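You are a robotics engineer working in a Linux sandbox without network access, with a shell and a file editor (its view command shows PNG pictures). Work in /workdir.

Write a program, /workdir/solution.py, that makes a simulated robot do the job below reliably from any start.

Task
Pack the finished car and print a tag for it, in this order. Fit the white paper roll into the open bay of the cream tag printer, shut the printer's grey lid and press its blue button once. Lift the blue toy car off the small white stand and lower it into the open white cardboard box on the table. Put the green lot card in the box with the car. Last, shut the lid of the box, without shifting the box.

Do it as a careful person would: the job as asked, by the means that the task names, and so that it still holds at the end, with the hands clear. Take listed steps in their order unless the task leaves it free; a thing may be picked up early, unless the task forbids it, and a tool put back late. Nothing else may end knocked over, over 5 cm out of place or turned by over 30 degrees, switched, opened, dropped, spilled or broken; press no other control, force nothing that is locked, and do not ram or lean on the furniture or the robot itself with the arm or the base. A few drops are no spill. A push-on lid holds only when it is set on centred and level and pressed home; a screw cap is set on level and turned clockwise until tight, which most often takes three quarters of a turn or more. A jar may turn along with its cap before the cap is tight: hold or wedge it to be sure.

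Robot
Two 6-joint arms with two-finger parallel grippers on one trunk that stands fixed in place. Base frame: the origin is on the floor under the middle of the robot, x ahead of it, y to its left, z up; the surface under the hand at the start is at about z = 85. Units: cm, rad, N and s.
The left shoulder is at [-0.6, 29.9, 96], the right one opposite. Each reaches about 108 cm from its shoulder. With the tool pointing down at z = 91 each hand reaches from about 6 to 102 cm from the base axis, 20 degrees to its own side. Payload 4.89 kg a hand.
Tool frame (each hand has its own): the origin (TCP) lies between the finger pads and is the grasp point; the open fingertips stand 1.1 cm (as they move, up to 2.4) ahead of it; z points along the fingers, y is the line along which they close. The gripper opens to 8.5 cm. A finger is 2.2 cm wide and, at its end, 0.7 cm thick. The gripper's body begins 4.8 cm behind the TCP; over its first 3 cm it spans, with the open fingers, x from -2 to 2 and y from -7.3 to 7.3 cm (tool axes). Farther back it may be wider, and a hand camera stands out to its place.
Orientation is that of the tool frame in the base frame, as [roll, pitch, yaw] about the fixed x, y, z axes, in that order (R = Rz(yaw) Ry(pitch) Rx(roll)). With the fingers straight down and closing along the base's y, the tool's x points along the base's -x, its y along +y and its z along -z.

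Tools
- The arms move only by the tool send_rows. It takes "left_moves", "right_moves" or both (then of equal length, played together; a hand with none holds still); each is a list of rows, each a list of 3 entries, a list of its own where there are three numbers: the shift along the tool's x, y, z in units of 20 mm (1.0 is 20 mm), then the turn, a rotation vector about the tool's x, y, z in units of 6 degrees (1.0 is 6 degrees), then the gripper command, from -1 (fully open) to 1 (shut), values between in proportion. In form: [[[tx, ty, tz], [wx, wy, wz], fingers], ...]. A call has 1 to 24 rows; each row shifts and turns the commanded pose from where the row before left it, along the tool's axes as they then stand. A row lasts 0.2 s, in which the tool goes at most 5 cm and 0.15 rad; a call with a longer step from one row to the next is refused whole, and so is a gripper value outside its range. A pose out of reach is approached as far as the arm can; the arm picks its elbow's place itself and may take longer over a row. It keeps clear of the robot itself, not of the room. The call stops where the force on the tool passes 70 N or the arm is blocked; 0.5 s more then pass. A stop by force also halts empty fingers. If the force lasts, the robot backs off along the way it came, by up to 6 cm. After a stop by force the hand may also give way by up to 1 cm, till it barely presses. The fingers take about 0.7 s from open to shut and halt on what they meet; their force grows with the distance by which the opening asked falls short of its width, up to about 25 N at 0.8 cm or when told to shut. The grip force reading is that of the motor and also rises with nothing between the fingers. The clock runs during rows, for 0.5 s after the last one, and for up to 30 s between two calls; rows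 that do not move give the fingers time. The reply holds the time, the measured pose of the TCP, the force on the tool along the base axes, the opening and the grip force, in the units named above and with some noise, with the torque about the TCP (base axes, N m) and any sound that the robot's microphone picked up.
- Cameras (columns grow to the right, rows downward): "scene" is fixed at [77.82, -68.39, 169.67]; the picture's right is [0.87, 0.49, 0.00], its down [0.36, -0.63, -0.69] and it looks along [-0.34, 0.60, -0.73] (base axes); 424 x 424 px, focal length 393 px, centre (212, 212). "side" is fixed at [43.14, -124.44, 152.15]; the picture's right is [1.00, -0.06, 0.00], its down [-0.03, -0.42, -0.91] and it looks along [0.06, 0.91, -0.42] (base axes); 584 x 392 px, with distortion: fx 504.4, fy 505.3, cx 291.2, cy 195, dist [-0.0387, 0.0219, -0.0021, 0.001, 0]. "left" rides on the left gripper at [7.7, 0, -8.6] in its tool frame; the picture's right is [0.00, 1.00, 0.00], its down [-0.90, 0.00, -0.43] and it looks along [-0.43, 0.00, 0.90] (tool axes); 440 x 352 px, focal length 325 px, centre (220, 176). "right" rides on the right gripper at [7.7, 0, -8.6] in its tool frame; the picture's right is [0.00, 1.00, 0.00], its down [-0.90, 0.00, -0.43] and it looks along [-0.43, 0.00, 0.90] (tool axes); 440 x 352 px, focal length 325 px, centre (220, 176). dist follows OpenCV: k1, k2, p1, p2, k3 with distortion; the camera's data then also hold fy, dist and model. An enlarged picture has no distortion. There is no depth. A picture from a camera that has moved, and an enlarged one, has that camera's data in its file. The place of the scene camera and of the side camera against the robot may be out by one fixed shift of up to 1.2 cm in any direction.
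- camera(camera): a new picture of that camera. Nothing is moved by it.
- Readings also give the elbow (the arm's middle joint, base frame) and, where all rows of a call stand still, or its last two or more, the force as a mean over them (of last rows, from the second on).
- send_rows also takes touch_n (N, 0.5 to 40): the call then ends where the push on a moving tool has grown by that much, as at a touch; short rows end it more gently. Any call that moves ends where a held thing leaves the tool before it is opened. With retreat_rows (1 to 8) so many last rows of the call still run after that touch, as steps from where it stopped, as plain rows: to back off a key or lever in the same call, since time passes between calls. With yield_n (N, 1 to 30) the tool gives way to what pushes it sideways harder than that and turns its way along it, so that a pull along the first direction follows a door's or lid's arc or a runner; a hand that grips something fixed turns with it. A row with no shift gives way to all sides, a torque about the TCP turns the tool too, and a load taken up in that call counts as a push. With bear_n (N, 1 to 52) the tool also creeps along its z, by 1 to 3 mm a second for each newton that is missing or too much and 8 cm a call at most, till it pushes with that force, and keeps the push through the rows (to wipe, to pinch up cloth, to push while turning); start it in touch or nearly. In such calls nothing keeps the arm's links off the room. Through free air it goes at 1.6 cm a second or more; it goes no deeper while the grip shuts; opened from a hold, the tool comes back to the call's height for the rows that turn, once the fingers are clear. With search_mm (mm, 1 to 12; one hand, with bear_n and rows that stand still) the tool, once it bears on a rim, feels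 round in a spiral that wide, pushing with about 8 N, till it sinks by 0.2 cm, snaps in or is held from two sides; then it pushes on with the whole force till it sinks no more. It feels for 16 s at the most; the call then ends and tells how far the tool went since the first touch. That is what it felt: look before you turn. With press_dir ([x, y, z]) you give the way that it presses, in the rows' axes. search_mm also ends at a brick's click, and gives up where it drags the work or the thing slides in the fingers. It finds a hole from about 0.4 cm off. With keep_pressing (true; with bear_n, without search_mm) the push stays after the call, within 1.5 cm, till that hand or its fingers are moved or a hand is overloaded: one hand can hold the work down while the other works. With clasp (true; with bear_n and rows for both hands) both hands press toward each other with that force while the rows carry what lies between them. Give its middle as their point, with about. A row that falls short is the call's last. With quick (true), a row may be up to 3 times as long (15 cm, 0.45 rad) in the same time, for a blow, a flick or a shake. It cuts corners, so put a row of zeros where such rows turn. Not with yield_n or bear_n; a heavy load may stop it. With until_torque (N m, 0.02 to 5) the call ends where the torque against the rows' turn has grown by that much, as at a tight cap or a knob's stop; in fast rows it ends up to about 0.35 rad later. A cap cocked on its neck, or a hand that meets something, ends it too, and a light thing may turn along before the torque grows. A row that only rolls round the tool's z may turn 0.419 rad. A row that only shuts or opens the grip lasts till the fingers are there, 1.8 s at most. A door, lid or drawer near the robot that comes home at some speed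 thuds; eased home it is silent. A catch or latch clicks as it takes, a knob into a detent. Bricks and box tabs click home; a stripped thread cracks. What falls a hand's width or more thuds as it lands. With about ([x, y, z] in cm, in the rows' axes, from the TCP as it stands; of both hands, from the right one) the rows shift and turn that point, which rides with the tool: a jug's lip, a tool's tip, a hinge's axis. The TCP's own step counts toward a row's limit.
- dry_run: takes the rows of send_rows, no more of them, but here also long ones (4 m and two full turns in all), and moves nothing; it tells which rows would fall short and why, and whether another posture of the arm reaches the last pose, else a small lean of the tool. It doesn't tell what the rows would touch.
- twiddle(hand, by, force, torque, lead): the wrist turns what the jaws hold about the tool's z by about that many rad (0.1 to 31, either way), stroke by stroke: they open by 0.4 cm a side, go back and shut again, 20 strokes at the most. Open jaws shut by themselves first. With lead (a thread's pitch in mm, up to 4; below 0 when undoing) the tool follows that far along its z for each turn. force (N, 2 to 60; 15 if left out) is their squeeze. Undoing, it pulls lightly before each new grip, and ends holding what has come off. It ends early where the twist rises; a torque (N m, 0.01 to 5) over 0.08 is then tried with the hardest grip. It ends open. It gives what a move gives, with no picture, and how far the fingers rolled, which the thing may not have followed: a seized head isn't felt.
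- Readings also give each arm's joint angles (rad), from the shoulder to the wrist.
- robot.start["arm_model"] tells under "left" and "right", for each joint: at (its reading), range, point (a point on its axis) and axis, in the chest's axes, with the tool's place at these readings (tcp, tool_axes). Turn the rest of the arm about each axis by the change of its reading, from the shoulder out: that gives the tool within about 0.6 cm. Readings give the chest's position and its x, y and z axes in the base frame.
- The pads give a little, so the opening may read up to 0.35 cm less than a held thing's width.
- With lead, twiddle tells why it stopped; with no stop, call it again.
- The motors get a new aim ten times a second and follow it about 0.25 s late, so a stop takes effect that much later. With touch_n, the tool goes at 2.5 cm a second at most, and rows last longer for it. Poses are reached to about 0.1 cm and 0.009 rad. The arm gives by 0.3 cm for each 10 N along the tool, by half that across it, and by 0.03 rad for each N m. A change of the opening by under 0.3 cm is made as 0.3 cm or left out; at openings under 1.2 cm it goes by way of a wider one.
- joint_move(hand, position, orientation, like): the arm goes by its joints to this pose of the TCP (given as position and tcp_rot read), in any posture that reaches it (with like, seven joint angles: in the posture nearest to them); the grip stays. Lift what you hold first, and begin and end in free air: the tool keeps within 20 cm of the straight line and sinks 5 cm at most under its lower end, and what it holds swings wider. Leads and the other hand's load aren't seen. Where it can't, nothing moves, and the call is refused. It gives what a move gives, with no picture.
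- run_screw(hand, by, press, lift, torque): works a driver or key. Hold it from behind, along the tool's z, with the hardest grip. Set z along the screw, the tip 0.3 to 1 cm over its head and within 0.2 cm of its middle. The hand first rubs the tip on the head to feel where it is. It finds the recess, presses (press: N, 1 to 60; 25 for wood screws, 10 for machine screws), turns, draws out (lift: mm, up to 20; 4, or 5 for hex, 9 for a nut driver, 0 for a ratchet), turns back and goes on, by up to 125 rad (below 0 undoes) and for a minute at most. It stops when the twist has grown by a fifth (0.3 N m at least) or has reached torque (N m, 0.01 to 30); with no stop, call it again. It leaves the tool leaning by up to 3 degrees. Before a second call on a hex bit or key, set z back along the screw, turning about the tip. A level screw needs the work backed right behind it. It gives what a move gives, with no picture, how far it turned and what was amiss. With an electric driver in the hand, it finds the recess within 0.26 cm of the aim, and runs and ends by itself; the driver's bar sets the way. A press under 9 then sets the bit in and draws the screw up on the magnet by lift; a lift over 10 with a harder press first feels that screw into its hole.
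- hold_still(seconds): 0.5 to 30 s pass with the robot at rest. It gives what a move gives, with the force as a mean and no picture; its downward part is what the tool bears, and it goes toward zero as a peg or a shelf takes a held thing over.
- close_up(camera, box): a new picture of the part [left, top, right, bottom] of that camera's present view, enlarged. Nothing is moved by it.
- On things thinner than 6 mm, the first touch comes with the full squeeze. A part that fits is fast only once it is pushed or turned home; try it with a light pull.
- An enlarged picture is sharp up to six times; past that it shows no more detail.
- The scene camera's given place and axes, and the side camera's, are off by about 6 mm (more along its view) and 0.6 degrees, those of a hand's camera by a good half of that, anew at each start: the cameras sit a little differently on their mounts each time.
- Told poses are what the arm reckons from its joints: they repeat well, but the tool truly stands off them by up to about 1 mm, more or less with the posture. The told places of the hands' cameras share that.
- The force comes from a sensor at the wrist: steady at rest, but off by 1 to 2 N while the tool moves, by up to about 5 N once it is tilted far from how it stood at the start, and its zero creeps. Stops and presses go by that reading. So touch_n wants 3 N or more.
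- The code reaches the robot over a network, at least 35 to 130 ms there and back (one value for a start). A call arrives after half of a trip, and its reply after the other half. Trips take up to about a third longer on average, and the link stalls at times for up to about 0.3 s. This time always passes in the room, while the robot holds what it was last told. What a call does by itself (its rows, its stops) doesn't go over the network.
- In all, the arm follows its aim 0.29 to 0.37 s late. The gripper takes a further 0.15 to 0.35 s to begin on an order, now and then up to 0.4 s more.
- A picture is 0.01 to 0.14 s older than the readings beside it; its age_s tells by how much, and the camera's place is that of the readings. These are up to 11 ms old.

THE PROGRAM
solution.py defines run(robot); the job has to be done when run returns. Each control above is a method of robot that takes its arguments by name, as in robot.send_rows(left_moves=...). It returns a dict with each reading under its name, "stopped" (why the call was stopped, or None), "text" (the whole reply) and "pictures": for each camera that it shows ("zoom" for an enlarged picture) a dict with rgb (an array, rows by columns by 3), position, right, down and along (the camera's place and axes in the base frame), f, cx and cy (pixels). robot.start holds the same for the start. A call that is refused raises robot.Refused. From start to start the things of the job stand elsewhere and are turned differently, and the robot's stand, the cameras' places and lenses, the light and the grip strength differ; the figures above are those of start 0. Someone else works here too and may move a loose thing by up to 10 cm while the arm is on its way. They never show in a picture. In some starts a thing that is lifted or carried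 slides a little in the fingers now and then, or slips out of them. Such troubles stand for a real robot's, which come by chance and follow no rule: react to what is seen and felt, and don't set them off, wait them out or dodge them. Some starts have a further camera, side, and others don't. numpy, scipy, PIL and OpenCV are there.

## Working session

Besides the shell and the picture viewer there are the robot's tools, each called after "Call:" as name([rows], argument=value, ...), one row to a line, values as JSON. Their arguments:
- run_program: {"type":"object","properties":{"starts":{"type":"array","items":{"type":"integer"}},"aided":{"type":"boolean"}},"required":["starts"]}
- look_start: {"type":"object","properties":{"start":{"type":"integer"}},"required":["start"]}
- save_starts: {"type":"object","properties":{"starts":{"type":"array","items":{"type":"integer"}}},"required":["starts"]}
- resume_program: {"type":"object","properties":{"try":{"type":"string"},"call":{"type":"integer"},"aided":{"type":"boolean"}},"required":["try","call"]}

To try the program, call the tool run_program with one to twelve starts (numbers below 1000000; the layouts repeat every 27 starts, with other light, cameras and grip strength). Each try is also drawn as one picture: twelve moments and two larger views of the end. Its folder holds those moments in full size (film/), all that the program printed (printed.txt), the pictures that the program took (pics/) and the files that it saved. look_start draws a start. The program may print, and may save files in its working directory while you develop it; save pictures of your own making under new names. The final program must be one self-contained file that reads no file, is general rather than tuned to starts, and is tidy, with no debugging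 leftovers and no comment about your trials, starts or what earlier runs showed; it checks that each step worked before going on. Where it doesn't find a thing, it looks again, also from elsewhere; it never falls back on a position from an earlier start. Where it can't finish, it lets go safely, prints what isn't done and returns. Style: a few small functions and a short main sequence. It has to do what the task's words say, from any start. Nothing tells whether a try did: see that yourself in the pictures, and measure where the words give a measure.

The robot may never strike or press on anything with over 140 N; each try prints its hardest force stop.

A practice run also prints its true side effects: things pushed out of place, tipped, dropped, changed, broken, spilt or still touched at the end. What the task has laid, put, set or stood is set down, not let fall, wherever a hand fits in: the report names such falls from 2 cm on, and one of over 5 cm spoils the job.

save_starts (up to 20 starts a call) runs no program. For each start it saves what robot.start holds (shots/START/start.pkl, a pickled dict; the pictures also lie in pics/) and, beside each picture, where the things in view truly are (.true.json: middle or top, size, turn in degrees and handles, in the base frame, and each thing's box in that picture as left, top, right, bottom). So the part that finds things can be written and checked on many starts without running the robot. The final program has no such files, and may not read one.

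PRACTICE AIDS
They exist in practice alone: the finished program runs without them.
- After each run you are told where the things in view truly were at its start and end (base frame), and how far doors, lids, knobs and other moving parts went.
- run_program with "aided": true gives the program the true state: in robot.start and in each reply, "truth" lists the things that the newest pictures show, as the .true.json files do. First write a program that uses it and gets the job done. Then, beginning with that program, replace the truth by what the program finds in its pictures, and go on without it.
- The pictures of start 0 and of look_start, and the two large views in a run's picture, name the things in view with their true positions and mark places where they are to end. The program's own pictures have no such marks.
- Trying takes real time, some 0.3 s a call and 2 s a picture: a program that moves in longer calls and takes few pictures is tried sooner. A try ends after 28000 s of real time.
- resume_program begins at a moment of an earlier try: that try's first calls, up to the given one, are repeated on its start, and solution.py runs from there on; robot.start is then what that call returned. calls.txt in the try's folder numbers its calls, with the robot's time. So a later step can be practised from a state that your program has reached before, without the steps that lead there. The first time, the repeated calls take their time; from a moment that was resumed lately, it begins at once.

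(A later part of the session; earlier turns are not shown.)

Call:
run_program(starts=[19,20,21,24,2,5,7], aided=true)

```text
start 19: the program ran to its end; ended at 1234 s after 617 calls; force stops 0; side effects: none; picture: runs/040_start19/film.png
truly, at the start (base frame, cm): tag roll middle [33.5, -13.9, 88.0], turned 159.0 degrees; printer lid middle [89.1, -25.5, 98.4], turned to 80.0 degrees (shut 0.0, open 105.0); print button middle [77.5, -28.9, 93.5], slid to -0.0 (shut 0.0, open 0.3); toy car middle [58.7, 34.2, 91.5], turned -35.0 degrees; toy box middle [39.7, 9.0, 89.3], turned 46.0 degrees; lot card middle [38.9, -37.0, 91.7], turned -90.0 degrees; box lid middle [34.9, 13.6, 99.8], turned to 100.0 degrees (shut 0.0, open 150.0); direction switch middle [61.5, -11.5, 103.9], slid to -0.5 (shut -0.5, open 0.5); cordless screwdriver middle [63.5, -11.5, 97.5], turned -90.0 degrees; spare wheel middle [55.7, -25.3, 86.0], turned -47.0 degrees; tape measure middle [39.0, -37.0, 88.3], turned -90.0 degrees; parts tray middle [57.5, -24.5, 86.8], turned -88.0 degrees; spare wheel middle [55.8, -21.5, 86.0], turned -82.0 degrees; spare wheel middle [59.1, -27.2, 86.0], turned -71.0 degrees; spare wheel middle [59.3, -23.1, 86.0], turned -58.0 degrees; spare screw middle [53.0, -10.6, 85.8], turned -130.0 degrees
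truly, at the end (base frame, cm): tag roll middle [84.4, -25.6, 89.2], turned 179.0 degrees; printer lid middle [85.1, -25.5, 93.9], turned to -0.0 degrees (shut 0.0, open 105.0); print button middle [77.5, -28.9, 93.5], slid to -0.0 (shut 0.0, open 0.3); toy car middle [40.5, 8.6, 88.9], turned 137.0 degrees; toy box middle [39.8, 8.8, 89.3], turned 46.0 degrees; lot card middle [37.4, 11.6, 88.9], turned 47.0 degrees; box lid middle [40.3, 8.5, 93.6], turned to -0.0 degrees (shut 0.0, open 150.0); tape measure middle [39.0, -37.0, 88.3], turned -90.0 degrees; bench scale tare button middle [54.9, -54.0, 86.9], slid to -0.0 (shut 0.0, open 0.2); bench scale middle [63.5, -48.5, 85.9], turned -90.0 degrees
truly, parts that move: printer lid turns from 0 (shut) to 105 (open) degrees: 80 at the start, -0 to 80.5 on the way, -0 at the end; print button slides from 0 (shut) to 3 (open) mm: -0 at the start, -0 to 2.4 on the way, -0 at the end; box lid turns from 0 (shut) to 150 (open) degrees: 100 at the start, -0 to 100.7 on the way, -0 at the end; direction switch slides from -5 (shut) to 5 (open) mm: -5 at the start, -5 to -5 on the way, -5 at the end; rear left wheel turns from 0 (shut) to 360 (open) degrees: 0 at the start, 0 to 0.1 on the way, 0.1 at the end; front left wheel turns from 0 (shut) to 360 (open) degrees: 0 at the start, 0 to 0.1 on the way, 0.1 at the end; bench scale tare button slides from 0 (shut) to 2 (open) mm: -0 at the start, -0 to -0 on the way, -0 at the end; lamp switch turns from -12 (shut) to 12 (open) degrees: -12 at the start, -12 to -12 on the way, -12 at the end
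42 Trouble: the roll slipped out of the fingers
88 Trouble: the roll slipped out of the fingers
149 Trouble: INJECTED drop rollR after 21 at [ 68. -27. 102.]
197 Trouble: the roll doesn't go into the bay
386 Trouble: INJECTED drop cardR after 58 at [ 43.  -3. 118.]
494 Trouble: the right hand didn't get through: stopped in row 3 (right hand): the held thing left the tool; the c
526 Trouble: the right hand didn't get through: stopped in row 3 (right hand): the held thing left the tool; the c
617 All done.

start 20: the program ran to its end; ended at 1184 s after 615 calls; force stops 0; side effects: lot card was let fall 2 cm into its place; picture: runs/040_start20/film.png
truly, at the start (base frame, cm): tag roll middle [47.7, -19.6, 88.0], turned 33.0 degrees; printer lid middle [89.1, -20.5, 98.4], turned to 80.0 degrees (shut 0.0, open 105.0); print button middle [77.5, -23.9, 93.5], slid to -0.0 (shut 0.0, open 0.3); toy car middle [58.7, 39.2, 91.5], turned -35.0 degrees; toy box middle [41.3, 14.9, 89.3], turned 87.0 degrees; lot card middle [39.0, -32.0, 91.7], turned -90.0 degrees; box lid middle [34.9, 15.2, 99.8], turned to 98.6 degrees (shut 0.0, open 150.0); bonnet screw middle [56.8, 36.5, 92.3], turned -35.0 degrees; car roof middle [59.7, 40.6, 94.1], turned -35.0 degrees; roof screw middle [60.1, 41.2, 94.2], turned -35.0 degrees; front left wheel middle [58.9, 33.1, 89.7], turned to 0.0 degrees (shut 0.0, open 360.0); cordless screwdriver middle [63.5, -6.5, 97.5], turned -90.0 degrees; front right wheel middle [52.9, 37.3, 89.7], turned to 0.0 degrees (shut 0.0, open 360.0); tape measure middle [39.0, -32.0, 88.3], turned -90.0 degrees; car roof middle [56.0, 21.5, 85.3], turned -80.0 degrees; start button middle [61.9, 11.5, 88.7], slid to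 -0.0 (shut 0.0, open 0.3)
truly, at the end (base frame, cm): tag roll middle [84.0, -20.6, 89.3], turned 0.0 degrees; printer lid middle [85.1, -20.5, 93.9], turned to -0.0 degrees (shut 0.0, open 105.0); print button middle [77.5, -23.9, 93.5], slid to -0.0 (shut 0.0, open 0.3); toy car middle [41.6, 14.8, 88.9], turned 176.0 degrees; toy box middle [41.4, 14.9, 89.3], turned 87.0 degrees; lot card middle [28.9, -24.0, 85.0], turned -167.0 degrees; box lid middle [34.9, 15.2, 99.8], turned to 98.6 degrees (shut 0.0, open 150.0); bench scale tare button middle [54.9, -49.0, 86.9], slid to -0.0 (shut 0.0, open 0.2); tape measure middle [39.0, -32.0, 88.3], turned -90.0 degrees; bench scale middle [63.5, -43.5, 85.9], turned -90.0 degrees
truly, parts that move: printer lid turns from 0 (shut) to 105 (open) degrees: 80 at the start, -0 to 80 on the way, -0 at the end; print button slides from 0 (shut) to 3 (open) mm: -0 at the start, -0 to 2.5 on the way, -0 at the end; box lid turns from 0 (shut) to 150 (open) degrees: 98.6 at the start, 98.6 to 98.6 on the way, 98.6 at the end; front left wheel turns from 0 (shut) to 360 (open) degrees: 0 at the start, 0 to 0 on the way, 0 at the end; front right wheel turns from 0 (shut) to 360 (open) degrees: 0 at the start, -0.9 to 0 on the way, -0.6 at the end; start button slides from 0 (shut) to 3 (open) mm: -0 at the start, -0 to -0 on the way, -0 at the end; bench scale tare button slides from 0 (shut) to 2 (open) mm: -0 at the start, -0 to -0 on the way, -0 at the end; rear left wheel turns from 0 (shut) to 360 (open) degrees: 0 at the start, 0 to 0 on the way, 0 at the end
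32 Trouble: the roll is no longer in sight
93 Trouble: INJECTED drop rollR after 16 at [ 63. -25. 102.]
292 Trouble: INJECTED drop cardR after 5 at [ 43. -32.  99.]
387 Trouble: the card slipped out of the fingers
451 Trouble: the right hand didn't get through: stopped in row 14 (right hand): the force on the tool changed by a
482 Trouble: the right hand didn't get through: stopped in row 17 (right hand): the force on the tool changed by a
513 Trouble: the right hand didn't get through: stopped in row 16 (right hand): the force on the tool changed by a
544 Trouble: the right hand didn't get through: stopped in row 17 (right hand): the force on the tool changed by a
575 Trouble: the right hand didn't get through: stopped in row 17 (right hand): the force on the tool changed by a
606 Trouble: the right hand didn't get through: stopped in row 17 (right hand): the force on the tool changed by a
615 Not done: put the card in the box; shut the box

start 21: the program ran to its end; ended at 687 s after 333 calls; force stops 0; side effects: none; picture: runs/040_start21/film.png
truly, at the start (base frame, cm): tag roll middle [44.6, -15.9, 88.0], turned -38.0 degrees; printer lid middle [89.1, -30.5, 98.4], turned to 80.0 degrees (shut 0.0, open 105.0); print button middle [77.5, -33.9, 93.5], slid to -0.0 (shut 0.0, open 0.3); toy car middle [58.7, 29.2, 91.5], turned -35.0 degrees; toy box middle [39.5, 12.5, 89.3], turned 115.0 degrees; lot card middle [39.0, -42.0, 91.7], turned -90.0 degrees; box lid middle [33.5, 9.7, 99.8], turned to 100.0 degrees (shut 0.0, open 150.0); direction switch middle [61.6, -16.5, 103.9], slid to -0.5 (shut -0.5, open 0.5); cordless screwdriver middle [63.5, -16.5, 97.5], turned -90.0 degrees; tape measure middle [39.0, -42.0, 88.3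], turned -90.0 degrees; spare wheel middle [55.7, -30.3, 86.0], turned -47.0 degrees; spare wheel middle [55.8, -26.5, 86.0], turned -82.0 degrees; parts tray middle [57.5, -29.5, 86.8], turned -88.0 degrees; spare wheel middle [59.1, -32.2, 86.0], turned -71.0 degrees; car roof middle [56.0, 11.5, 85.3], turned -80.0 degrees; front right wheel middle [52.9, 27.3, 89.7], turned to 0.0 degrees (shut 0.0, open 360.0)
truly, at the end (base frame, cm): tag roll middle [84.4, -30.6, 89.2], turned -178.0 degrees; printer lid middle [85.3, -30.7, 93.9], turned to -0.0 degrees (shut 0.0, open 105.0); print button middle [77.9, -34.4, 93.5], slid to -0.0 (shut 0.0, open 0.3); toy car middle [40.0, 12.8, 88.9], turned -154.0 degrees; toy box middle [39.6, 12.6, 89.3], turned 115.0 degrees; lot card middle [36.2, 10.9, 88.9], turned -65.0 degrees; box lid middle [40.2, 12.8, 93.6], turned to -0.0 degrees (shut 0.0, open 150.0); tape measure middle [39.0, -42.0, 88.3], turned -90.0 degrees; bench scale tare button middle [54.9, -59.0, 86.9], slid to -0.0 (shut 0.0, open 0.2); bench scale middle [63.5, -53.5, 85.9], turned -90.0 degrees; spare wheel middle [55.5, -30.4, 86.0], turned -46.0 degrees; direction switch middle [61.6, -16.5, 103.9], slid to -0.5 (shut -0.5, open 0.5); spare wheel middle [58.9, -32.3, 86.0], turned -70.0 degrees
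truly, parts that move: printer lid turns from 0 (shut) to 105 (open) degrees: 80 at the start, -0 to 80.3 on the way, -0 at the end; print button slides from 0 (shut) to 3 (open) mm: -0 at the start, -0 to 2.4 on the way, -0 at the end; box lid turns from 0 (shut) to 150 (open) degrees: 100 at the start, -0 to 100.5 on the way, -0 at the end; direction switch slides from -5 (shut) to 5 (open) mm: -5 at the start, -5 to -5 on the way, -5 at the end; front right wheel turns from 0 (shut) to 360 (open) degrees: 0 at the start, 0 to 1.7 on the way, 1.7 at the end; rear right wheel turns from 0 (shut) to 360 (open) degrees: 0 at the start, -0.1 to 0.1 on the way, -0 at the end; bench scale tare button slides from 0 (shut) to 2 (open) mm: -0 at the start, -0 to -0 on the way, -0 at the end; lamp switch turns from -12 (shut) to 12 (open) degrees: -12 at the start, -12 to -12 on the way, -12 at the end
52 Trouble: INJECTED drop rollR after 28 at [ 76. -30. 103.]
189 Trouble: INJECTED drop cardR after 3 at [ 43. -42.  97.]
333 All done.

start 24: the program ran to its end; ended at 254 s after 166 calls; force stops 0; side effects: none; picture: runs/040_start24/film.png
truly, at the start (base frame, cm): tag roll middle [39.4, -13.5, 88.0], turned 17.0 degrees; printer lid middle [89.1, -30.5, 98.4], turned to 80.0 degrees (shut 0.0, open 105.0); print button middle [77.5, -33.9, 93.5], slid to -0.0 (shut 0.0, open 0.3); toy car middle [58.7, 29.2, 91.5], turned -35.0 degrees; toy box middle [35.5, 2.8, 89.3], turned 71.0 degrees; lot card middle [39.0, -42.0, 91.7], turned -90.0 degrees; box lid middle [29.3, 5.0, 99.8], turned to 100.0 degrees (shut 0.0, open 150.0); start button middle [61.9, 1.5, 88.7], slid to -0.0 (shut 0.0, open 0.3); car roof middle [56.0, 11.5,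 85.3], turned -80.0 degrees; stop button middle [61.9, -4.5, 88.7], slid to -0.0 (shut 0.0, open 0.3); cordless screwdriver middle [63.5, -16.5, 97.5], turned -90.0 degrees; bonnet screw middle [56.8, 26.5, 92.3], turned -35.0 degrees; front left wheel middle [58.9, 23.1, 89.7], turned to 0.0 degrees (shut 0.0, open 360.0); tape measure middle [39.0, -42.0, 88.3], turned -90.0 degrees; front right wheel middle [52.9, 27.3, 89.7], turned to 0.0 degrees (shut 0.0, open 360.0); spare screw middle [52.0, -12.6, 85.8], turned 10.0 degrees
truly, at the end (base frame, cm): tag roll middle [58.3, -28.4, 89.4], turned 12.0 degrees; printer lid middle [89.1, -30.5, 98.4], turned to 80.0 degrees (shut 0.0, open 105.0); print button middle [77.5, -33.9, 93.5], slid to -0.0 (shut 0.0, open 0.3); toy car middle [58.7, 29.2, 91.5], turned -35.0 degrees; toy box middle [35.5, 2.8, 89.3], turned 71.0 degrees; lot card middle [39.0, -42.0, 91.7], turned -90.0 degrees; box lid middle [29.3, 5.0, 99.8], turned to 100.0 degrees (shut 0.0, open 150.0); tape measure middle [39.0, -42.0, 88.3], turned -90.0 degrees; bench scale tare button middle [54.9, -59.0, 86.9], slid to -0.0 (shut 0.0, open 0.2); roof screw middle [60.1, 31.2, 94.2], turned -35.0 degrees; car roof middle [59.7, 30.6, 94.1], turned -35.0 degrees; rear right wheel middle [58.6, 35.5, 89.7], turned to 0.0 degrees (shut 0.0, open 360.0); bonnet screw middle [56.8, 26.5, 92.3], turned -35.0 degrees; bench scale middle [63.5, -53.5, 85.9], turned -90.0 degrees; front right wheel middle [52.9, 27.3, 89.7], turned to 0.0 degrees (shut 0.0, open 360.0); spare wheel middle [55.9, -30.2, 86.0], turned -49.0 degrees
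truly, parts that move: printer lid turns from 0 (shut) to 105 (open) degrees: 80 at the start, 80 to 80 on the way, 80 at the end; print button slides from 0 (shut) to 3 (open) mm: -0 at the start, -0 to -0 on the way, -0 at the end; box lid turns from 0 (shut) to 150 (open) degrees: 100 at the start, 100 to 100 on the way, 100 at the end; start button slides from 0 (shut) to 3 (open) mm: -0 at the start, -0 to -0 on the way, -0 at the end; stop button slides from 0 (shut) to 3 (open) mm: -0 at the start, -0 to -0 on the way, -0 at the end; front left wheel turns from 0 (shut) to 360 (open) degrees: 0 at the start, 0 to 0 on the way, 0 at the end; front right wheel turns from 0 (shut) to 360 (open) degrees: 0 at the start, 0 to 0 on the way, 0 at the end; rear left wheel turns from 0 (shut) to 360 (open) degrees: 0 at the start, 0 to 0 on the way, 0 at the end
52 Trouble: INJECTED drop rollR after 11 at [ 58. -30. 101.]
88 Trouble: the left hand has no way to get there
100 Trouble: the left hand has no way to get there
112 Trouble: the left hand has no way to get there
124 Trouble: the left hand has no way to get there
136 Trouble: the left hand has no way to get there
148 Trouble: the left hand has no way to get there
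160 Trouble: the left hand has no way to get there
166 Not done: fit the roll into the printer; shut the printer's lid; print the tag; lower the car into the box; pu

start 2: the program ran to its end; ended at 268 s after 166 calls; force stops 0; side effects: none; picture: runs/040_start2/film.png
truly, at the start (base frame, cm): tag roll middle [45.8, -23.6, 88.0], turned -66.0 degrees; printer lid middle [94.1, -30.5, 98.4], turned to 80.0 degrees (shut 0.0, open 105.0); print button middle [82.5, -33.9, 93.5], slid to -0.0 (shut 0.0, open 0.3); toy car middle [63.7, 29.2, 91.5], turned -35.0 degrees; toy box middle [41.8, -1.9, 89.3], turned 177.0 degrees; lot card middle [44.0, -42.0, 91.7], turned -90.0 degrees; box lid middle [41.5, -8.5, 99.8], turned to 100.0 degrees (shut 0.0, open 150.0); tape measure middle [44.0, -42.0, 88.3], turned -90.0 degrees; cordless screwdriver middle [68.5, -16.5, 97.5], turned -90.0 degrees; spare wheel middle [60.7, -30.3, 86.0], turned -47.0 degrees; spare wheel middle [60.8, -26.5, 86.0], turned -82.0 degrees; parts tray middle [62.5, -29.5, 86.8], turned -88.0 degrees; spare wheel middle [64.1, -32.2, 86.0], turned -71.0 degrees; front right wheel middle [57.9, 27.3, 89.7], turned to 0.0 degrees (shut 0.0, open 360.0); spare wheel middle [64.3, -28.1, 86.0], turned -58.0 degrees; car roof middle [61.0, 11.5, 85.3], turned -80.0 degrees
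truly, at the end (base frame, cm): tag roll middle [75.9, -31.0, 90.7], turned 4.0 degrees; printer lid middle [94.1, -30.5, 98.4], turned to 80.3 degrees (shut 0.0, open 105.0); print button middle [82.5, -33.9, 93.5], slid to -0.0 (shut 0.0, open 0.3); toy car middle [63.7, 29.2, 91.5], turned -35.0 degrees; toy box middle [41.8, -1.9, 89.3], turned 177.0 degrees; lot card middle [44.0, -42.0, 91.7], turned -90.0 degrees; box lid middle [41.5, -8.5, 99.8], turned to 100.0 degrees (shut 0.0, open 150.0); tape measure middle [44.0, -42.0, 88.3], turned -90.0 degrees; bench scale tare button middle [59.9, -59.0, 86.9], slid to -0.0 (shut 0.0, open 0.2); roof screw middle [65.1, 31.2, 94.2], turned -35.0 degrees; car roof middle [64.7, 30.6, 94.1], turned -35.0 degrees; rear right wheel middle [63.6, 35.5, 89.7], turned to 0.0 degrees (shut 0.0, open 360.0); front right wheel middle [57.9, 27.3, 89.7], turned to 0.0 degrees (shut 0.0, open 360.0); bonnet screw middle [61.8, 26.5, 92.3], turned -35.0 degrees; bench scale middle [68.5, -53.5, 85.9], turned -90.0 degrees; car roof middle [48.2, 86.1, 93.3], turned -90.0 degrees
truly, parts that move: printer lid turns from 0 (shut) to 105 (open) degrees: 80 at the start, 80 to 80.3 on the way, 80.3 at the end; print button slides from 0 (shut) to 3 (open) mm: -0 at the start, -0 to -0 on the way, -0 at the end; box lid turns from 0 (shut) to 150 (open) degrees: 100 at the start, 100 to 100 on the way, 100 at the end; front right wheel turns from 0 (shut) to 360 (open) degrees: 0 at the start, 0 to 0 on the way, 0 at the end; rear left wheel turns from 0 (shut) to 360 (open) degrees: 0 at the start, 0 to 0 on the way, 0 at the end; front left wheel turns from 0 (shut) to 360 (open) degrees: 0 at the start, 0 to 0 on the way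, 0 at the end; rear right wheel turns from 0 (shut) to 360 (open) degrees: 0 at the start, 0 to 0 on the way, 0 at the end; direction switch slides from -5 (shut) to 5 (open) mm: -5 at the start, -5 to -5 on the way, -5 at the end
52 Trouble: INJECTED drop rollR after 22 at [ 75. -32. 102.]
88 Trouble: the left hand has no way to get there
100 Trouble: the left hand has no way to get there
112 Trouble: the left hand has no way to get there
124 Trouble: the left hand has no way to get there
136 Trouble: the left hand has no way to get there
148 Trouble: the left hand has no way to get there
160 Trouble: the left hand has no way to get there
166 Not done: fit the roll into the printer; shut the printer's lid; print the tag; lower the car into the box; pu

start 5: the program ran to its end; ended at 277 s after 166 calls; force stops 0; side effects: none; picture: runs/040_start5/film.png
truly, at the start (base frame, cm): tag roll middle [49.1, -25.5, 88.0], turned -140.0 degrees; printer roll bay top [89.4, -25.5, 86.4], turned -90.0 degrees; printer lid middle [94.1, -25.5, 98.4], turned to 80.0 degrees (shut 0.0, open 105.0); print button middle [82.5, -28.9, 93.5], slid to -0.0 (shut 0.0, open 0.3); toy car middle [63.7, 34.2, 91.5], turned -35.0 degrees; toy box middle [46.9, -5.5, 89.3], turned -87.0 degrees; lot card middle [43.9, -37.0, 91.7], turned -90.0 degrees; box lid middle [53.5, -5.2, 99.8], turned to 100.0 degrees (shut 0.0, open 150.0); direction switch middle [66.5, -11.5, 103.9], slid to -0.5 (shut -0.5, open 0.5); tape measure middle [44.0, -37.0, 88.3], turned -90.0 degrees; cordless screwdriver middle [68.5, -11.5, 97.5], turned -90.0 degrees; spare wheel middle [60.7, -25.3, 86.0], turned -47.0 degrees; parts tray middle [62.5, -24.5, 86.8],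 turned -88.0 degrees; spare wheel middle [64.1, -27.2, 86.0], turned -71.0 degrees; spare wheel middle [60.8, -21.5, 86.0], turned -82.0 degrees; spare wheel middle [64.3, -23.1, 86.0], turned -58.0 degrees
truly, at the end (base frame, cm): tag roll middle [69.3, -25.9, 87.9], turned 179.0 degrees; printer roll bay top [89.4, -25.5, 86.4], turned -90.0 degrees; printer lid middle [94.1, -25.5, 98.4], turned to 80.2 degrees (shut 0.0, open 105.0); print button middle [82.5, -28.9, 93.5], slid to -0.0 (shut 0.0, open 0.3); toy car middle [63.7, 34.2, 91.5], turned -35.0 degrees; toy box middle [46.9, -5.5, 89.3], turned -87.0 degrees; lot card middle [43.9, -37.0, 91.7], turned -90.0 degrees; box lid middle [53.5, -5.2, 99.8], turned to 100.0 degrees (shut 0.0, open 150.0); tape measure middle [44.0, -37.0, 88.3], turned -90.0 degrees; car roof middle [64.7, 35.6, 94.1], turned -35.0 degrees; bench scale tare button middle [59.9, -54.0, 86.9], slid to -0.0 (shut 0.0, open 0.2); roof screw middle [65.1, 36.2, 94.2], turned -35.0 degrees; rear right wheel middle [63.6, 40.5, 89.7], turned to 0.0 degrees (shut 0.0, open 360.0); front right wheel middle [57.9, 32.3, 89.7], turned to 0.0 degrees (shut 0.0, open 360.0); bench scale middle [68.5, -48.5, 85.9], turned -90.0 degrees
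truly, parts that move: printer lid turns from 0 (shut) to 105 (open) degrees: 80 at the start, 80 to 80.2 on the way, 80.2 at the end; print button slides from 0 (shut) to 3 (open) mm: -0 at the start, -0 to -0 on the way, -0 at the end; box lid turns from 0 (shut) to 150 (open) degrees: 100 at the start, 100 to 100 on the way, 100 at the end; direction switch slides from -5 (shut) to 5 (open) mm: -5 at the start, -5 to -5 on the way, -5 at the end; bench scale tare button slides from 0 (shut) to 2 (open) mm: -0 at the start, -0 to -0 on the way, -0 at the end; lamp switch turns from -12 (shut) to 12 (open) degrees: -12 at the start, -12 to -12 on the way, -12 at the end; front right wheel turns from 0 (shut) to 360 (open) degrees: 0 at the start, 0 to 0 on the way, 0 at the end; front left wheel turns from 0 (shut) to 360 (open) degrees: 0 at the start, 0 to 0 on the way, 0 at the end
52 Trouble: INJECTED drop rollR after 30 at [ 72. -27. 102.]
88 Trouble: the left hand has no way to get there
100 Trouble: the left hand has no way to get there
112 Trouble: the left hand has no way to get there
124 Trouble: the left hand has no way to get there
136 Trouble: the left hand has no way to get there
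148 Trouble: the left hand has no way to get there
160 Trouble: the left hand has no way to get there
166 Not done: fit the roll into the printer; shut the printer's lid; print the tag; lower the car into the box; pu

start 7: the program ran to its end; ended at 670 s after 320 calls; force stops 0; side effects: none; picture: runs/040_start7/film.png
truly, at the start (base frame, cm): tag roll middle [40.2, -6.4, 88.0], turned -14.0 degrees; printer lid middle [89.1, -25.5, 98.4], turned to 80.0 degrees (shut 0.0, open 105.0); print button middle [77.5, -28.9, 93.5], slid to -0.0 (shut 0.0, open 0.3); toy car middle [58.7, 34.2, 91.5], turned -35.0 degrees; toy box middle [44.4, 10.7, 89.3], turned 92.0 degrees; lot card middle [39.0, -37.0, 91.7], turned -90.0 degrees; box lid middle [37.8, 10.5, 99.8], turned to 100.0 degrees (shut 0.0, open 150.0); direction switch middle [61.6, -11.5, 103.9], slid to -0.5 (shut -0.5, open 0.5); bonnet screw middle [56.8, 31.5, 92.3], turned -35.0 degrees; car roof middle [59.7, 35.6, 94.1], turned -35.0 degrees; cordless screwdriver middle [63.5, -11.5, 97.5], turned -90.0 degrees; roof screw middle [60.1, 36.2, 94.2], turned -35.0 degrees; front right wheel middle [52.9, 32.3, 89.7], turned to 0.0 degrees (shut 0.0, open 360.0); tape measure middle [39.0, -37.0, 88.3], turned -90.0 degrees; spare wheel middle [55.7, -25.3, 86.0], turned -47.0 degrees; parts tray middle [57.5, -24.5, 86.8], turned -88.0 degrees
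truly, at the end (base frame, cm): tag roll middle [84.3, -25.5, 89.2], turned -1.0 degrees; printer lid middle [85.1, -25.5, 93.9], turned to -0.0 degrees (shut 0.0, open 105.0); print button middle [77.5, -28.9, 93.5], slid to -0.0 (shut 0.0, open 0.3); toy car middle [44.9, 9.8, 88.9], turned -179.0 degrees; toy box middle [44.6, 10.7, 89.3], turned 92.0 degrees; lot card middle [40.7, 10.5, 89.0], turned 91.0 degrees; box lid middle [45.1, 10.7, 93.6], turned to -0.0 degrees (shut 0.0, open 150.0); tape measure middle [39.0, -37.0, 88.3], turned -90.0 degrees; bench scale tare button middle [54.9, -54.0, 86.9], slid to -0.0 (shut 0.0, open 0.2); bench scale middle [63.5, -48.5, 85.9], turned -90.0 degrees
truly, parts that move: printer lid turns from 0 (shut) to 105 (open) degrees: 80 at the start, -0 to 80.6 on the way, -0 at the end; print button slides from 0 (shut) to 3 (open) mm: -0 at the start, -0 to 2.4 on the way, -0 at the end; box lid turns from 0 (shut) to 150 (open) degrees: 100 at the start, -0 to 100.9 on the way, -0 at the end; direction switch slides from -5 (shut) to 5 (open) mm: -5 at the start, -5 to -5 on the way, -5 at the end; front right wheel turns from 0 (shut) to 360 (open) degrees: 0 at the start, -1.1 to 0 on the way, -1.1 at the end; rear right wheel turns from 0 (shut) to 360 (open) degrees: 0 at the start, -9.1 to 0 on the way, -9.1 at the end; rear left wheel turns from 0 (shut) to 360 (open) degrees: 0 at the start, 0 to 0.1 on the way, 0 at the end; front left wheel turns from 0 (shut) to 360 (open) degrees: 0 at the start, 0 to 0.1 on the way, 0 at the end
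51 Trouble: INJECTED drop rollR after 21 at [ 68. -27. 102.]
191 Trouble: INJECTED drop cardR after 35 at [ 44. -26. 118.]
320 All done.
```

```bash
cd /workdir && ls && ls runs | tail -20 && wc -l src/*.py dev/tail.py && cat dev/build.sh dev/lg.sh
```

```text
__pycache__
data
dev
old
pics
runs
shots
solution.py
src
start0
view
035_start15
035_start23
035_start8
035_start9
036_start13
036_start16
036_start17
036_start18
036_start22
036_start26
037_start22
038_start22
039_start22
040_start19
040_start2
040_start20
040_start21
040_start24
040_start5
040_start7
   56 src/a_geom.py
  148 src/b_vision.py
  134 src/c_things.py
  180 src/d_hand.py
   83 src/e_bench.py
  375 src/f_steps.py
  180 dev/tail.py
 1156 total
#!/bin/bash
# usage: build.sh [final]
cd /workdir
if [ "$1" = final ]; then cat src/*.py > solution.py; else cat src/*.py dev/tail.py > solution.py; fi
python3 -m py_compile solution.py && wc -l solution.py
#!/bin/bash
# usage: lg.sh RUN [pattern]  - brief log of each start
for d in /workdir/runs/$1_start*; do echo "### $(basename $d)"; grep -v "^ *\(File\|~\|\^\|_run\|step\|raise\|Traceback\)" $d/log.txt | grep -E "${2:-.}" | cut -c1-190; done
```

```bash
cd /workdir && cat src/a_geom.py src/b_vision.py src/c_things.py
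```

```text
from collections import namedtuple
from contextlib import suppress
from itertools import cycle

import cv2
import numpy as np
from scipy.spatial.transform import Rotation, Slerp

# Poses are 4x4 matrices in the base frame; lengths are in cm and angles in degrees.


def shift(x=0.0, y=0.0, z=0.0):
    pose = np.eye(4)
    pose[:3, 3] = x, y, z
    return pose


def turn(axis, degrees):
    pose = np.eye(4)
    pose[:3, :3] = Rotation.from_euler(axis, degrees, degrees=True).as_matrix()
    return pose


def apply(pose, points):
    return np.asarray(points) @ pose[:3, :3].T + pose[:3, 3]


def heading(pose):
    return np.degrees(np.arctan2(pose[1, 0], pose[0, 0]))


def apart(a, b):
    return np.linalg.norm(a[:3, 3] - b[:3, 3])


def raised(pose, height):
    return shift(z=max(0, height - pose[2, 3])) @ pose


def grid(xs, ys, zs):
    return np.stack(np.meshgrid(xs, ys, zs), -1).reshape(-1, 3).astype(float)


def span(a, b):
    return np.linspace(a, b, int(abs(b - a) / 1.2) + 2)


def block(low, high):
    """Points that fill the space between two corners."""
    return grid(*map(span, low, high))


inv = np.linalg.inv
DOWN = turn("y", 180)
MOUNT = shift(7.7, 0, -8.6) @ turn("y", -25.5) @ turn("z", 90)
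TABLE = 85.0


def line(*corners, step=0.7):
    """Points along a polyline, each with its direction."""
    pieces = []
    for a, b in zip(np.array(corners[:-1], float), np.array(corners[1:], float)):
        count = max(2, round(np.linalg.norm(b - a) / step))
        pieces += [(a + (b - a) * (k + 0.5) / count, b - a) for k in range(count)]
    return np.array(pieces)


def rectangle(x0, x1, y0, y1, z, step=0.7, corner=0.0):
    """The four sides of a level rectangle, less its rounded corners."""
    return np.concatenate([line((x0 + corner, y, z), (x1 - corner, y, z), step=step) for y in (y0, y1)]
                          + [line((x, y0 + corner, z), (x, y1 - corner, z), step=step) for x in (x0, x1)])


def circle(x, y, z, radius, count=24):
    angles = np.arange(count) * 2 * np.pi / count
    return np.array([((x + radius * c, y + radius * s, z), (-s, c, 0)) for c, s in zip(np.cos(angles), np.sin(angles))])


def placed(pose, outline):
    return np.stack([apply(pose, outline[:, 0]), outline[:, 1] @ pose[:3, :3].T], 1)


class View:
    """A picture with its camera's pose, its white-balanced colours and its edges."""

    def __init__(self, picture, pose):
        self.pose, self.f = pose, picture["f"]
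        self.centre = np.array([picture["cx"], picture["cy"]]) - 0.5
        rgb = cv2.GaussianBlur(picture["rgb"].astype(np.float32), (0, 0), 0.9)
        level = rgb.min(2)
        white = np.median(rgb[level >= np.percentile(level, 75)], 0)
        self.rgb = rgb / white
        v, u = np.indices(level.shape)
        self.hidden = (v > 225) & (abs(u - self.centre[0]) > 100)
        self.fields = {0: self.trace_edges()}

    def trace_edges(self):
        """Thin edges, each as a vector at twice the angle of its direction."""
        soft = np.sqrt(self.rgb)
        dx, dy = cv2.Sobel(soft, -1, 1, 0) / 8, cv2.Sobel(soft, -1, 0, 1) / 8
        field = np.dstack([(dy * dy - dx * dx).sum(2), -2 * (dx * dy).sum(2)])
        power = np.linalg.norm(field, axis=2) + 1e-12
        strength = np.sqrt(power)
        across = 0.5 * np.arctan2(-field[..., 1], -field[..., 0])
        v, u = np.indices(strength.shape, np.float32)
        sides = [cv2.remap(strength, u + s * np.cos(across), v + s * np.sin(across), cv2.INTER_LINEAR) for s in (1, -1)]
        grain = np.percentile(strength, 30)
        weight = np.clip((strength - 2 * grain - 0.002) / 0.012, 0, 1) * (strength >= np.maximum(*sides))
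        return field * (weight / power)[..., None].astype(np.float32)

    def edges(self, blur):
        if blur not in self.fields:
            self.fields[blur] = cv2.GaussianBlur(self.fields[0], (0, 0), blur) * (2.5 * blur)
            self.fields[blur][self.hidden] = np.nan
        return self.fields[blur]

    def pixels(self, points):
        local = apply(inv(self.pose), points)
        return local[..., :2] / np.maximum(local[..., 2:], 1e-3) * self.f + self.centre

    def hide(self, points):
        """Leaves out what a solid with these corners covers in the picture."""
        if apply(inv(self.pose), points)[:, 2].min() > 1:
            hull = cv2.convexHull(self.pixels(points).astype(np.int32))
            self.hidden |= cv2.fillConvexPoly(np.zeros(self.hidden.shape, np.uint8), hull, 1) > 0

    def shows(self, colour, points):
        """For each point: 1 where the picture has that colour, 0 where it hasn't, nan outside the picture."""
        u, v = np.moveaxis(np.round(self.pixels(points)).astype(int), -1, 0)
        inside = (u >= 0) & (v >= 0) & (u < self.rgb.shape[1]) & (v < self.rgb.shape[0])
        mask = np.where(self.hidden, np.nan, colour(*np.moveaxis(self.rgb, -1, 0)))
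        return np.where(inside, mask[v * inside, u * inside], np.nan)

    def agreement(self, outline, poses, slack):
        """For each pose and outline point: 1 on a like edge, about 0 elsewhere, nan outside the picture."""
        local = (inv(self.pose) @ poses).astype(np.float32)
        points = local[:, :3, :3] @ outline[:, 0].T.astype(np.float32) + local[:, :3, 3:]
        along = local[:, :3, :3] @ outline[:, 1].T.astype(np.float32)
        depth = np.maximum(points[:, 2], 1e-3)
        x, y = points[:, 0] / depth, points[:, 1] / depth
        dx, dy = along[:, 0] - x * along[:, 2], along[:, 1] - y * along[:, 2]
        blur = 2 ** int(np.clip(np.round(np.log2(slack * self.f / np.median(depth) + 1e-6)), 0, 4))
        u, v = x * np.float32(self.f) + np.float32(self.centre[0]), y * np.float32(self.f) + np.float32(self.centre[1])
        edge = cv2.remap(self.edges(blur), u, v, cv2.INTER_LINEAR, borderValue=(np.nan, np.nan))
        return np.clip((edge[..., 0] * (dx * dx - dy * dy) + edge[..., 1] * 2 * dx * dy) / (dx * dx + dy * dy + 1e-9), -0.2, 1)


def support(outline, poses, views, slack=0.0):
    """How much of the outline lies on edges, from 0 to 1, for each pose."""
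    scores = []
    for start in range(0, len(poses), 4000):
        hits = np.hstack([view.agreement(outline, poses[start:start + 4000], slack) for view in views])
        seen = np.maximum(np.isfinite(hits).sum(1), 0.8 * len(outline))
        scores.append(np.nansum(hits, 1) / seen)
    return np.concatenate(scores)


def nudged(pose, steps):
    """The pose after each step of x, y, z and three turns in its own axes."""
    moves = np.tile(np.eye(4), (len(steps), 1, 1))
    moves[:, :3, :3] = Rotation.from_rotvec(steps[:, 3:], degrees=True).as_matrix()
    moves[:, :3, 3] = steps[:, :3]
    return pose @ moves


def fit(outline, pose, spread, views):
    """Slides an outline onto the pictures' edges; gives its pose and its support."""
    random = np.random.default_rng(0)
    lever = np.radians(np.linalg.norm(outline[:, 0] - outline[:, 0].mean(0), axis=1).mean())
    mean, spread = np.zeros(6), np.array(spread, float)
    cover = np.diag(spread ** 2)
    slack = 0.5 * max(spread[:3].max(), spread[3:].max() * lever)
    for _ in range(16):
        steps = random.multivariate_normal(mean, cover, 250, method="eigh")
        best = steps[np.argsort(-support(outline, nudged(pose, steps), views, slack))[:30]]
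        cover = 0.35 * cover + 0.65 * (best - mean).T @ (best - mean) / len(best)
        mean, slack = best.mean(0), slack * 0.72
    pose = nudged(pose, mean[None])
    return pose[0], support(outline, pose, views)[0]


def mirrored(outline):
    """The outline together with its mirror image in y."""
    return np.concatenate([outline, outline * (1, -1, 1)])


OPEN_PADS = mirrored(np.concatenate([
    line((-1.06, 4.25, -1.6), (-1.06, 4.25, 0.5), step=0.2),
    line((-0.6, 4.25, 1.08), (0.6, 4.25, 1.08), step=0.12),
    line((1.0, 4.3, 0.89), (1.0, 4.87, 0.89), step=0.06),
    line((1.1, 4.92, -2.63), (1.1, 4.92, 0.5), step=0.2),
    line((1.1, 4.4, -2.63), (1.1, 4.4, 0.5), step=0.3),
    line((1.1, 4.4, -2.63), (1.1, 4.92, -2.63), step=0.07)]))


def mount_error(pictures):
    """How a hand's camera truly sits on its mount, from where it sees its own open pads."""
    views = [View(picture, np.eye(4)) for picture in pictures]
    for view in views:
        view.hidden[:] = False
    pads = placed(inv(MOUNT), OPEN_PADS)
    tries = [fit(pads, shift(z=depth), (0.3, 0.3, 0.4, 0, 0, 0.3), views) for depth in (-0.8, 0, 0.8)]
    error, quality = max(tries, key=lambda found: found[1])
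    return inv(error) if quality > 0.4 else np.eye(4)


def blue(r, g, b):
    return (b > 1.5 * r + 0.03) & (b > 1.1 * g)


def yellow(r, g, b):
    return (g > 1.4 * b + 0.05) & (r > g) & (r < 1.5 * g)


def orange(r, g, b):
    return (r > 1.5 * g + 0.05) & (g > 1.1 * b)


def green(r, g, b):
    return (g > 1.05 * r) & (g > b) & (g > 0.525 * (r + b)) & (r > 0.2) & (r > 0.7 * g)


def cardboard(r, g, b):
    return (g > 0.15) & (b > 0.84 * r) & (b < (1.09 - 0.125 * g) * r) & (abs(g - r) < 0.06 * r)


def dark(r, g, b):
    return (r < 0.45) & (g < 0.45) & (b < 0.45)


def pale(r, g, b):
    return (r > 0.55) & (g > 0.55) & (b > 0.5)


def paper(r, g, b):
    return (g > 0.97) & (r > 1.035 * b) & (abs(r - g) < 0.04)


# A shape's patch has its colour, and so has its origin, which lies at one of its heights. It looks the same after a
# turn by its period. Step and spread set the search for it, and least is the support that it needs. The origins: on the
# roll's top face or in its middle, on the printer's button, the car's roof, the card's middle and the box's hinge.
Shape = namedtuple("Shape", "outline colour patch heights period step spread least bulk")
ROLL = Shape(np.concatenate([circle(0, 0, 0, 2.9, 36), circle(0, 0, 0, 0.95, 16)]), dark, grid(0, 0, 0),
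             (91.0, 92.7, 99.4), 0, 0.5, (0.4, 0.4, 0.1, 0, 0, 0), 0.47, block((-2.9, -2.9, -6), (2.9, 2.9, 0)))
LYING_ROLL = Shape(mirrored(np.concatenate([placed(turn("x", 90), circle(0, 0, 3, 2.9, 40)[3:18]), line((2.9, 0, 0), (2.9, 3, 0), step=0.45),
                                            line((-2.9, 0, 0), (-2.9, 3, 0), step=0.45)])), paper, grid((-1, 1), (-2, 0, 2), 2.7),
                   (87.9, 96.3), 180, 0.6, (0.5, 0.5, 0.2, 0, 0, 4), 0.45, block((-2.9, -3, -2.9), (2.9, 3, 2.9)))
PRINTER = Shape(np.concatenate([
    circle(0, 0, 0, 0.97, 16), circle(4.05, -1.1, -0.5, 0.5, 8), circle(4.05, 8.0, -0.5, 0.5, 8),
    rectangle(-0.85, 0.95, 2.45, 8.0, -0.5, step=0.5), line((9, -0.15, -0.5), (2.75, -0.15, -0.5), (2.75, 7.05, -0.5), (9, 7.05, -0.5)),
    line((12, -1.95, -0.5), (-2.4, -1.95, -0.5), (-2.4, 8.85, -0.5), (12, 8.85, -0.5), step=1.0)]), blue, grid(0, 0, 0),
    (93.9,), 360, 0.5, (0.4, 0.4, 0.1, 0, 0, 3), 0.38, np.vstack([block((-2.4, -2, -8), (12.5, 9, -0.5)), block((11, -2, 0), (12.5, 9, 10))]))
CAR = Shape(np.concatenate([
    rectangle(-2.42, 2.42, -2.88, 2.88, 0, step=0.25, corner=1.0), circle(0.6, 0, 0.3, 0.45, 8),
    rectangle(-9.9, 6.3, -4.05, 4.05, -3.0, step=0.5, corner=2.0)]), yellow, grid((-1.5, 0, 1.5), (-1.8, 1.8), 0),
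    (94.2, 91.4), 360, 0.7, (0.5, 0.5, 0.3, 0, 0, 4), 0.35, block((-10.1, -4.2, -6.2), (6.4, 4.2, 0)))
CARD = Shape(rectangle(-6.35, 6.35, -3.8, 3.8, 0, step=0.5), green, grid((-5, -2, 2, 5), (-2.6, 0, 2.6), 0),
             (85.1, 87.3, 89.5, 91.7, 93.9), 180, 1.0, (0.7, 0.7, 1.0, 3, 5, 4), 0.35, block((-6.4, -3.8, 0), (6.4, 3.8, 0)))
FLAT_CARD = CARD._replace(heights=(85.1,), spread=(0.7, 0.7, 0, 0, 0, 4))
CARD_REST = CARD._replace(bulk=block((-3.7, -2.1, -6.5), (3.7, 2.1, -0.5)))
DRIVER = Shape(circle(0, 0, 0, 1.7, 24), orange, grid(0, 0, 0), (105.0,), 0, 0.5, (0.4, 0.4, 0, 0, 0, 0), 0.2, block((-2, -2, -18), (2, 2, 1.5)))
BOX_LID = np.concatenate([line((-9.75, 0, 0), (-9.75, -11.1, 0), (9.75, -11.1, 0), (9.75, 0, 0), step=1.0),
                          line((-9, -11.4, -1.7), (9, -11.4, -1.7), step=1.0)])


def open_box(lid):
    """The box with its lid at that angle."""
    swing = turn("x", -lid)
    outline = np.concatenate([rectangle(-9.7, 9.7, -11.1, -0.3, -0.25), placed(swing, BOX_LID)])
    patch = np.vstack([grid((-8, -3, 3, 8), (-9.7, -1.5), -1), grid((-8, 8), -5.6, -1), apply(swing, grid((-8, -3, 3, 8), (-3, -6, -9), 0))])
    cover = np.vstack([block((-9.8, -11.2, 0), (9.8, 0, 0)), block((-9, -11.1, -2), (9, -11.1, -1))])
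    bulk = np.vstack([block((-9.8, -11.2, -8.6), (9.8, 0, 0)), apply(swing, cover)])
    return Shape(outline, cardboard, patch, (93.7,), 360, 1.5, (0.8, 0.8, 0, 0, 0, 4), 0.3, bulk)


def share(colour, points, views):
    """Of the points along the last axis but one, the share that the pictures show in that colour."""
    votes = np.concatenate([view.shows(colour, points) for view in views], -1)
    return np.nansum(votes, -1) / np.maximum(np.isfinite(votes).sum(-1), 0.7 * points.shape[-2])


def tint(shape, poses, views):
    return share(shape.colour, shape.patch @ poses[:, :3, :3].transpose(0, 2, 1) + poses[:, None, :3, 3], views)


def find(shape, views, near=(62, 0), within=75):
    """The pose at which the pictures show the shape best, with its support."""
    span = np.arange(-within, within, shape.step)
    spots = grid(near[0] + span, near[1] + span, shape.heights)
    spots = spots[(np.hypot(*(spots[:, :2] - near[:2]).T) < within) & (share(shape.colour, spots[:, None], views) > 0.4)]
    poses = np.array([turn("z", yaw) for yaw in range(0, max(shape.period, 1), 9)], np.float32)[None].repeat(len(spots), 0)
    poses[..., :3, 3] = spots[:, None]
    poses = poses.reshape(-1, 4, 4)
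    tints = tint(shape, poses, views)
    poses, tints = poses[tints > 0.4], tints[tints > 0.4]
    if not len(poses):
        return None, 0
    scores = tints ** 2 * support(shape.outline[::2], poses, views, 0.5 * shape.step)
    found = []
    for _ in range(6):
        start = poses[np.argmax(scores)].astype(float)
        pose, quality = fit(shape.outline, start, shape.spread, views)
        found.append((pose, quality * min(1, 0.2 + tint(shape, pose[None], views)[0])))
        scores[(np.linalg.norm(poses[:, :3, 3] - start[:3, 3], axis=1) < 2) & (poses[:, :3, 0] @ start[:3, 0] > 0.95)] = -1
    return max(found, key=lambda result: result[1])


class Mishap(Exception):
    """A step went wrong in a way that a new try may put right."""


class Thing:
    """A thing on the table: the shapes that it may show and, while that is known, its pose."""

    def __init__(self, name, *shapes):
        self.name, self.shapes, self.shape, self.pose = name, shapes, shapes[0], None

    def search(self, views):
        for shape in self.shapes:
            pose, quality = find(shape, views)
            if self.pose is None and quality > shape.least:
                self.shape, self.pose = shape, pose

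    def sight(self, *views):
        """Where the pictures show it, at or near its last place."""
        pose, quality = fit(self.shape.outline, self.pose, np.multiply(self.shape.spread, 0.7), views)
        elsewhere, better = find(self.shape, views, self.pose[:2, 3], 13)
        if better > max(quality + 0.1, self.shape.least):
            return elsewhere
        if quality < 0.8 * self.shape.least:
            self.pose = None
            raise Mishap(f"the {self.name} is no longer in sight")
        return pose

    def check(self, *views):
        """Takes its pose anew from the pictures; tells how far it has moved."""
        before, self.pose = self.pose, self.sight(*views)
        return apart(before, self.pose)
```

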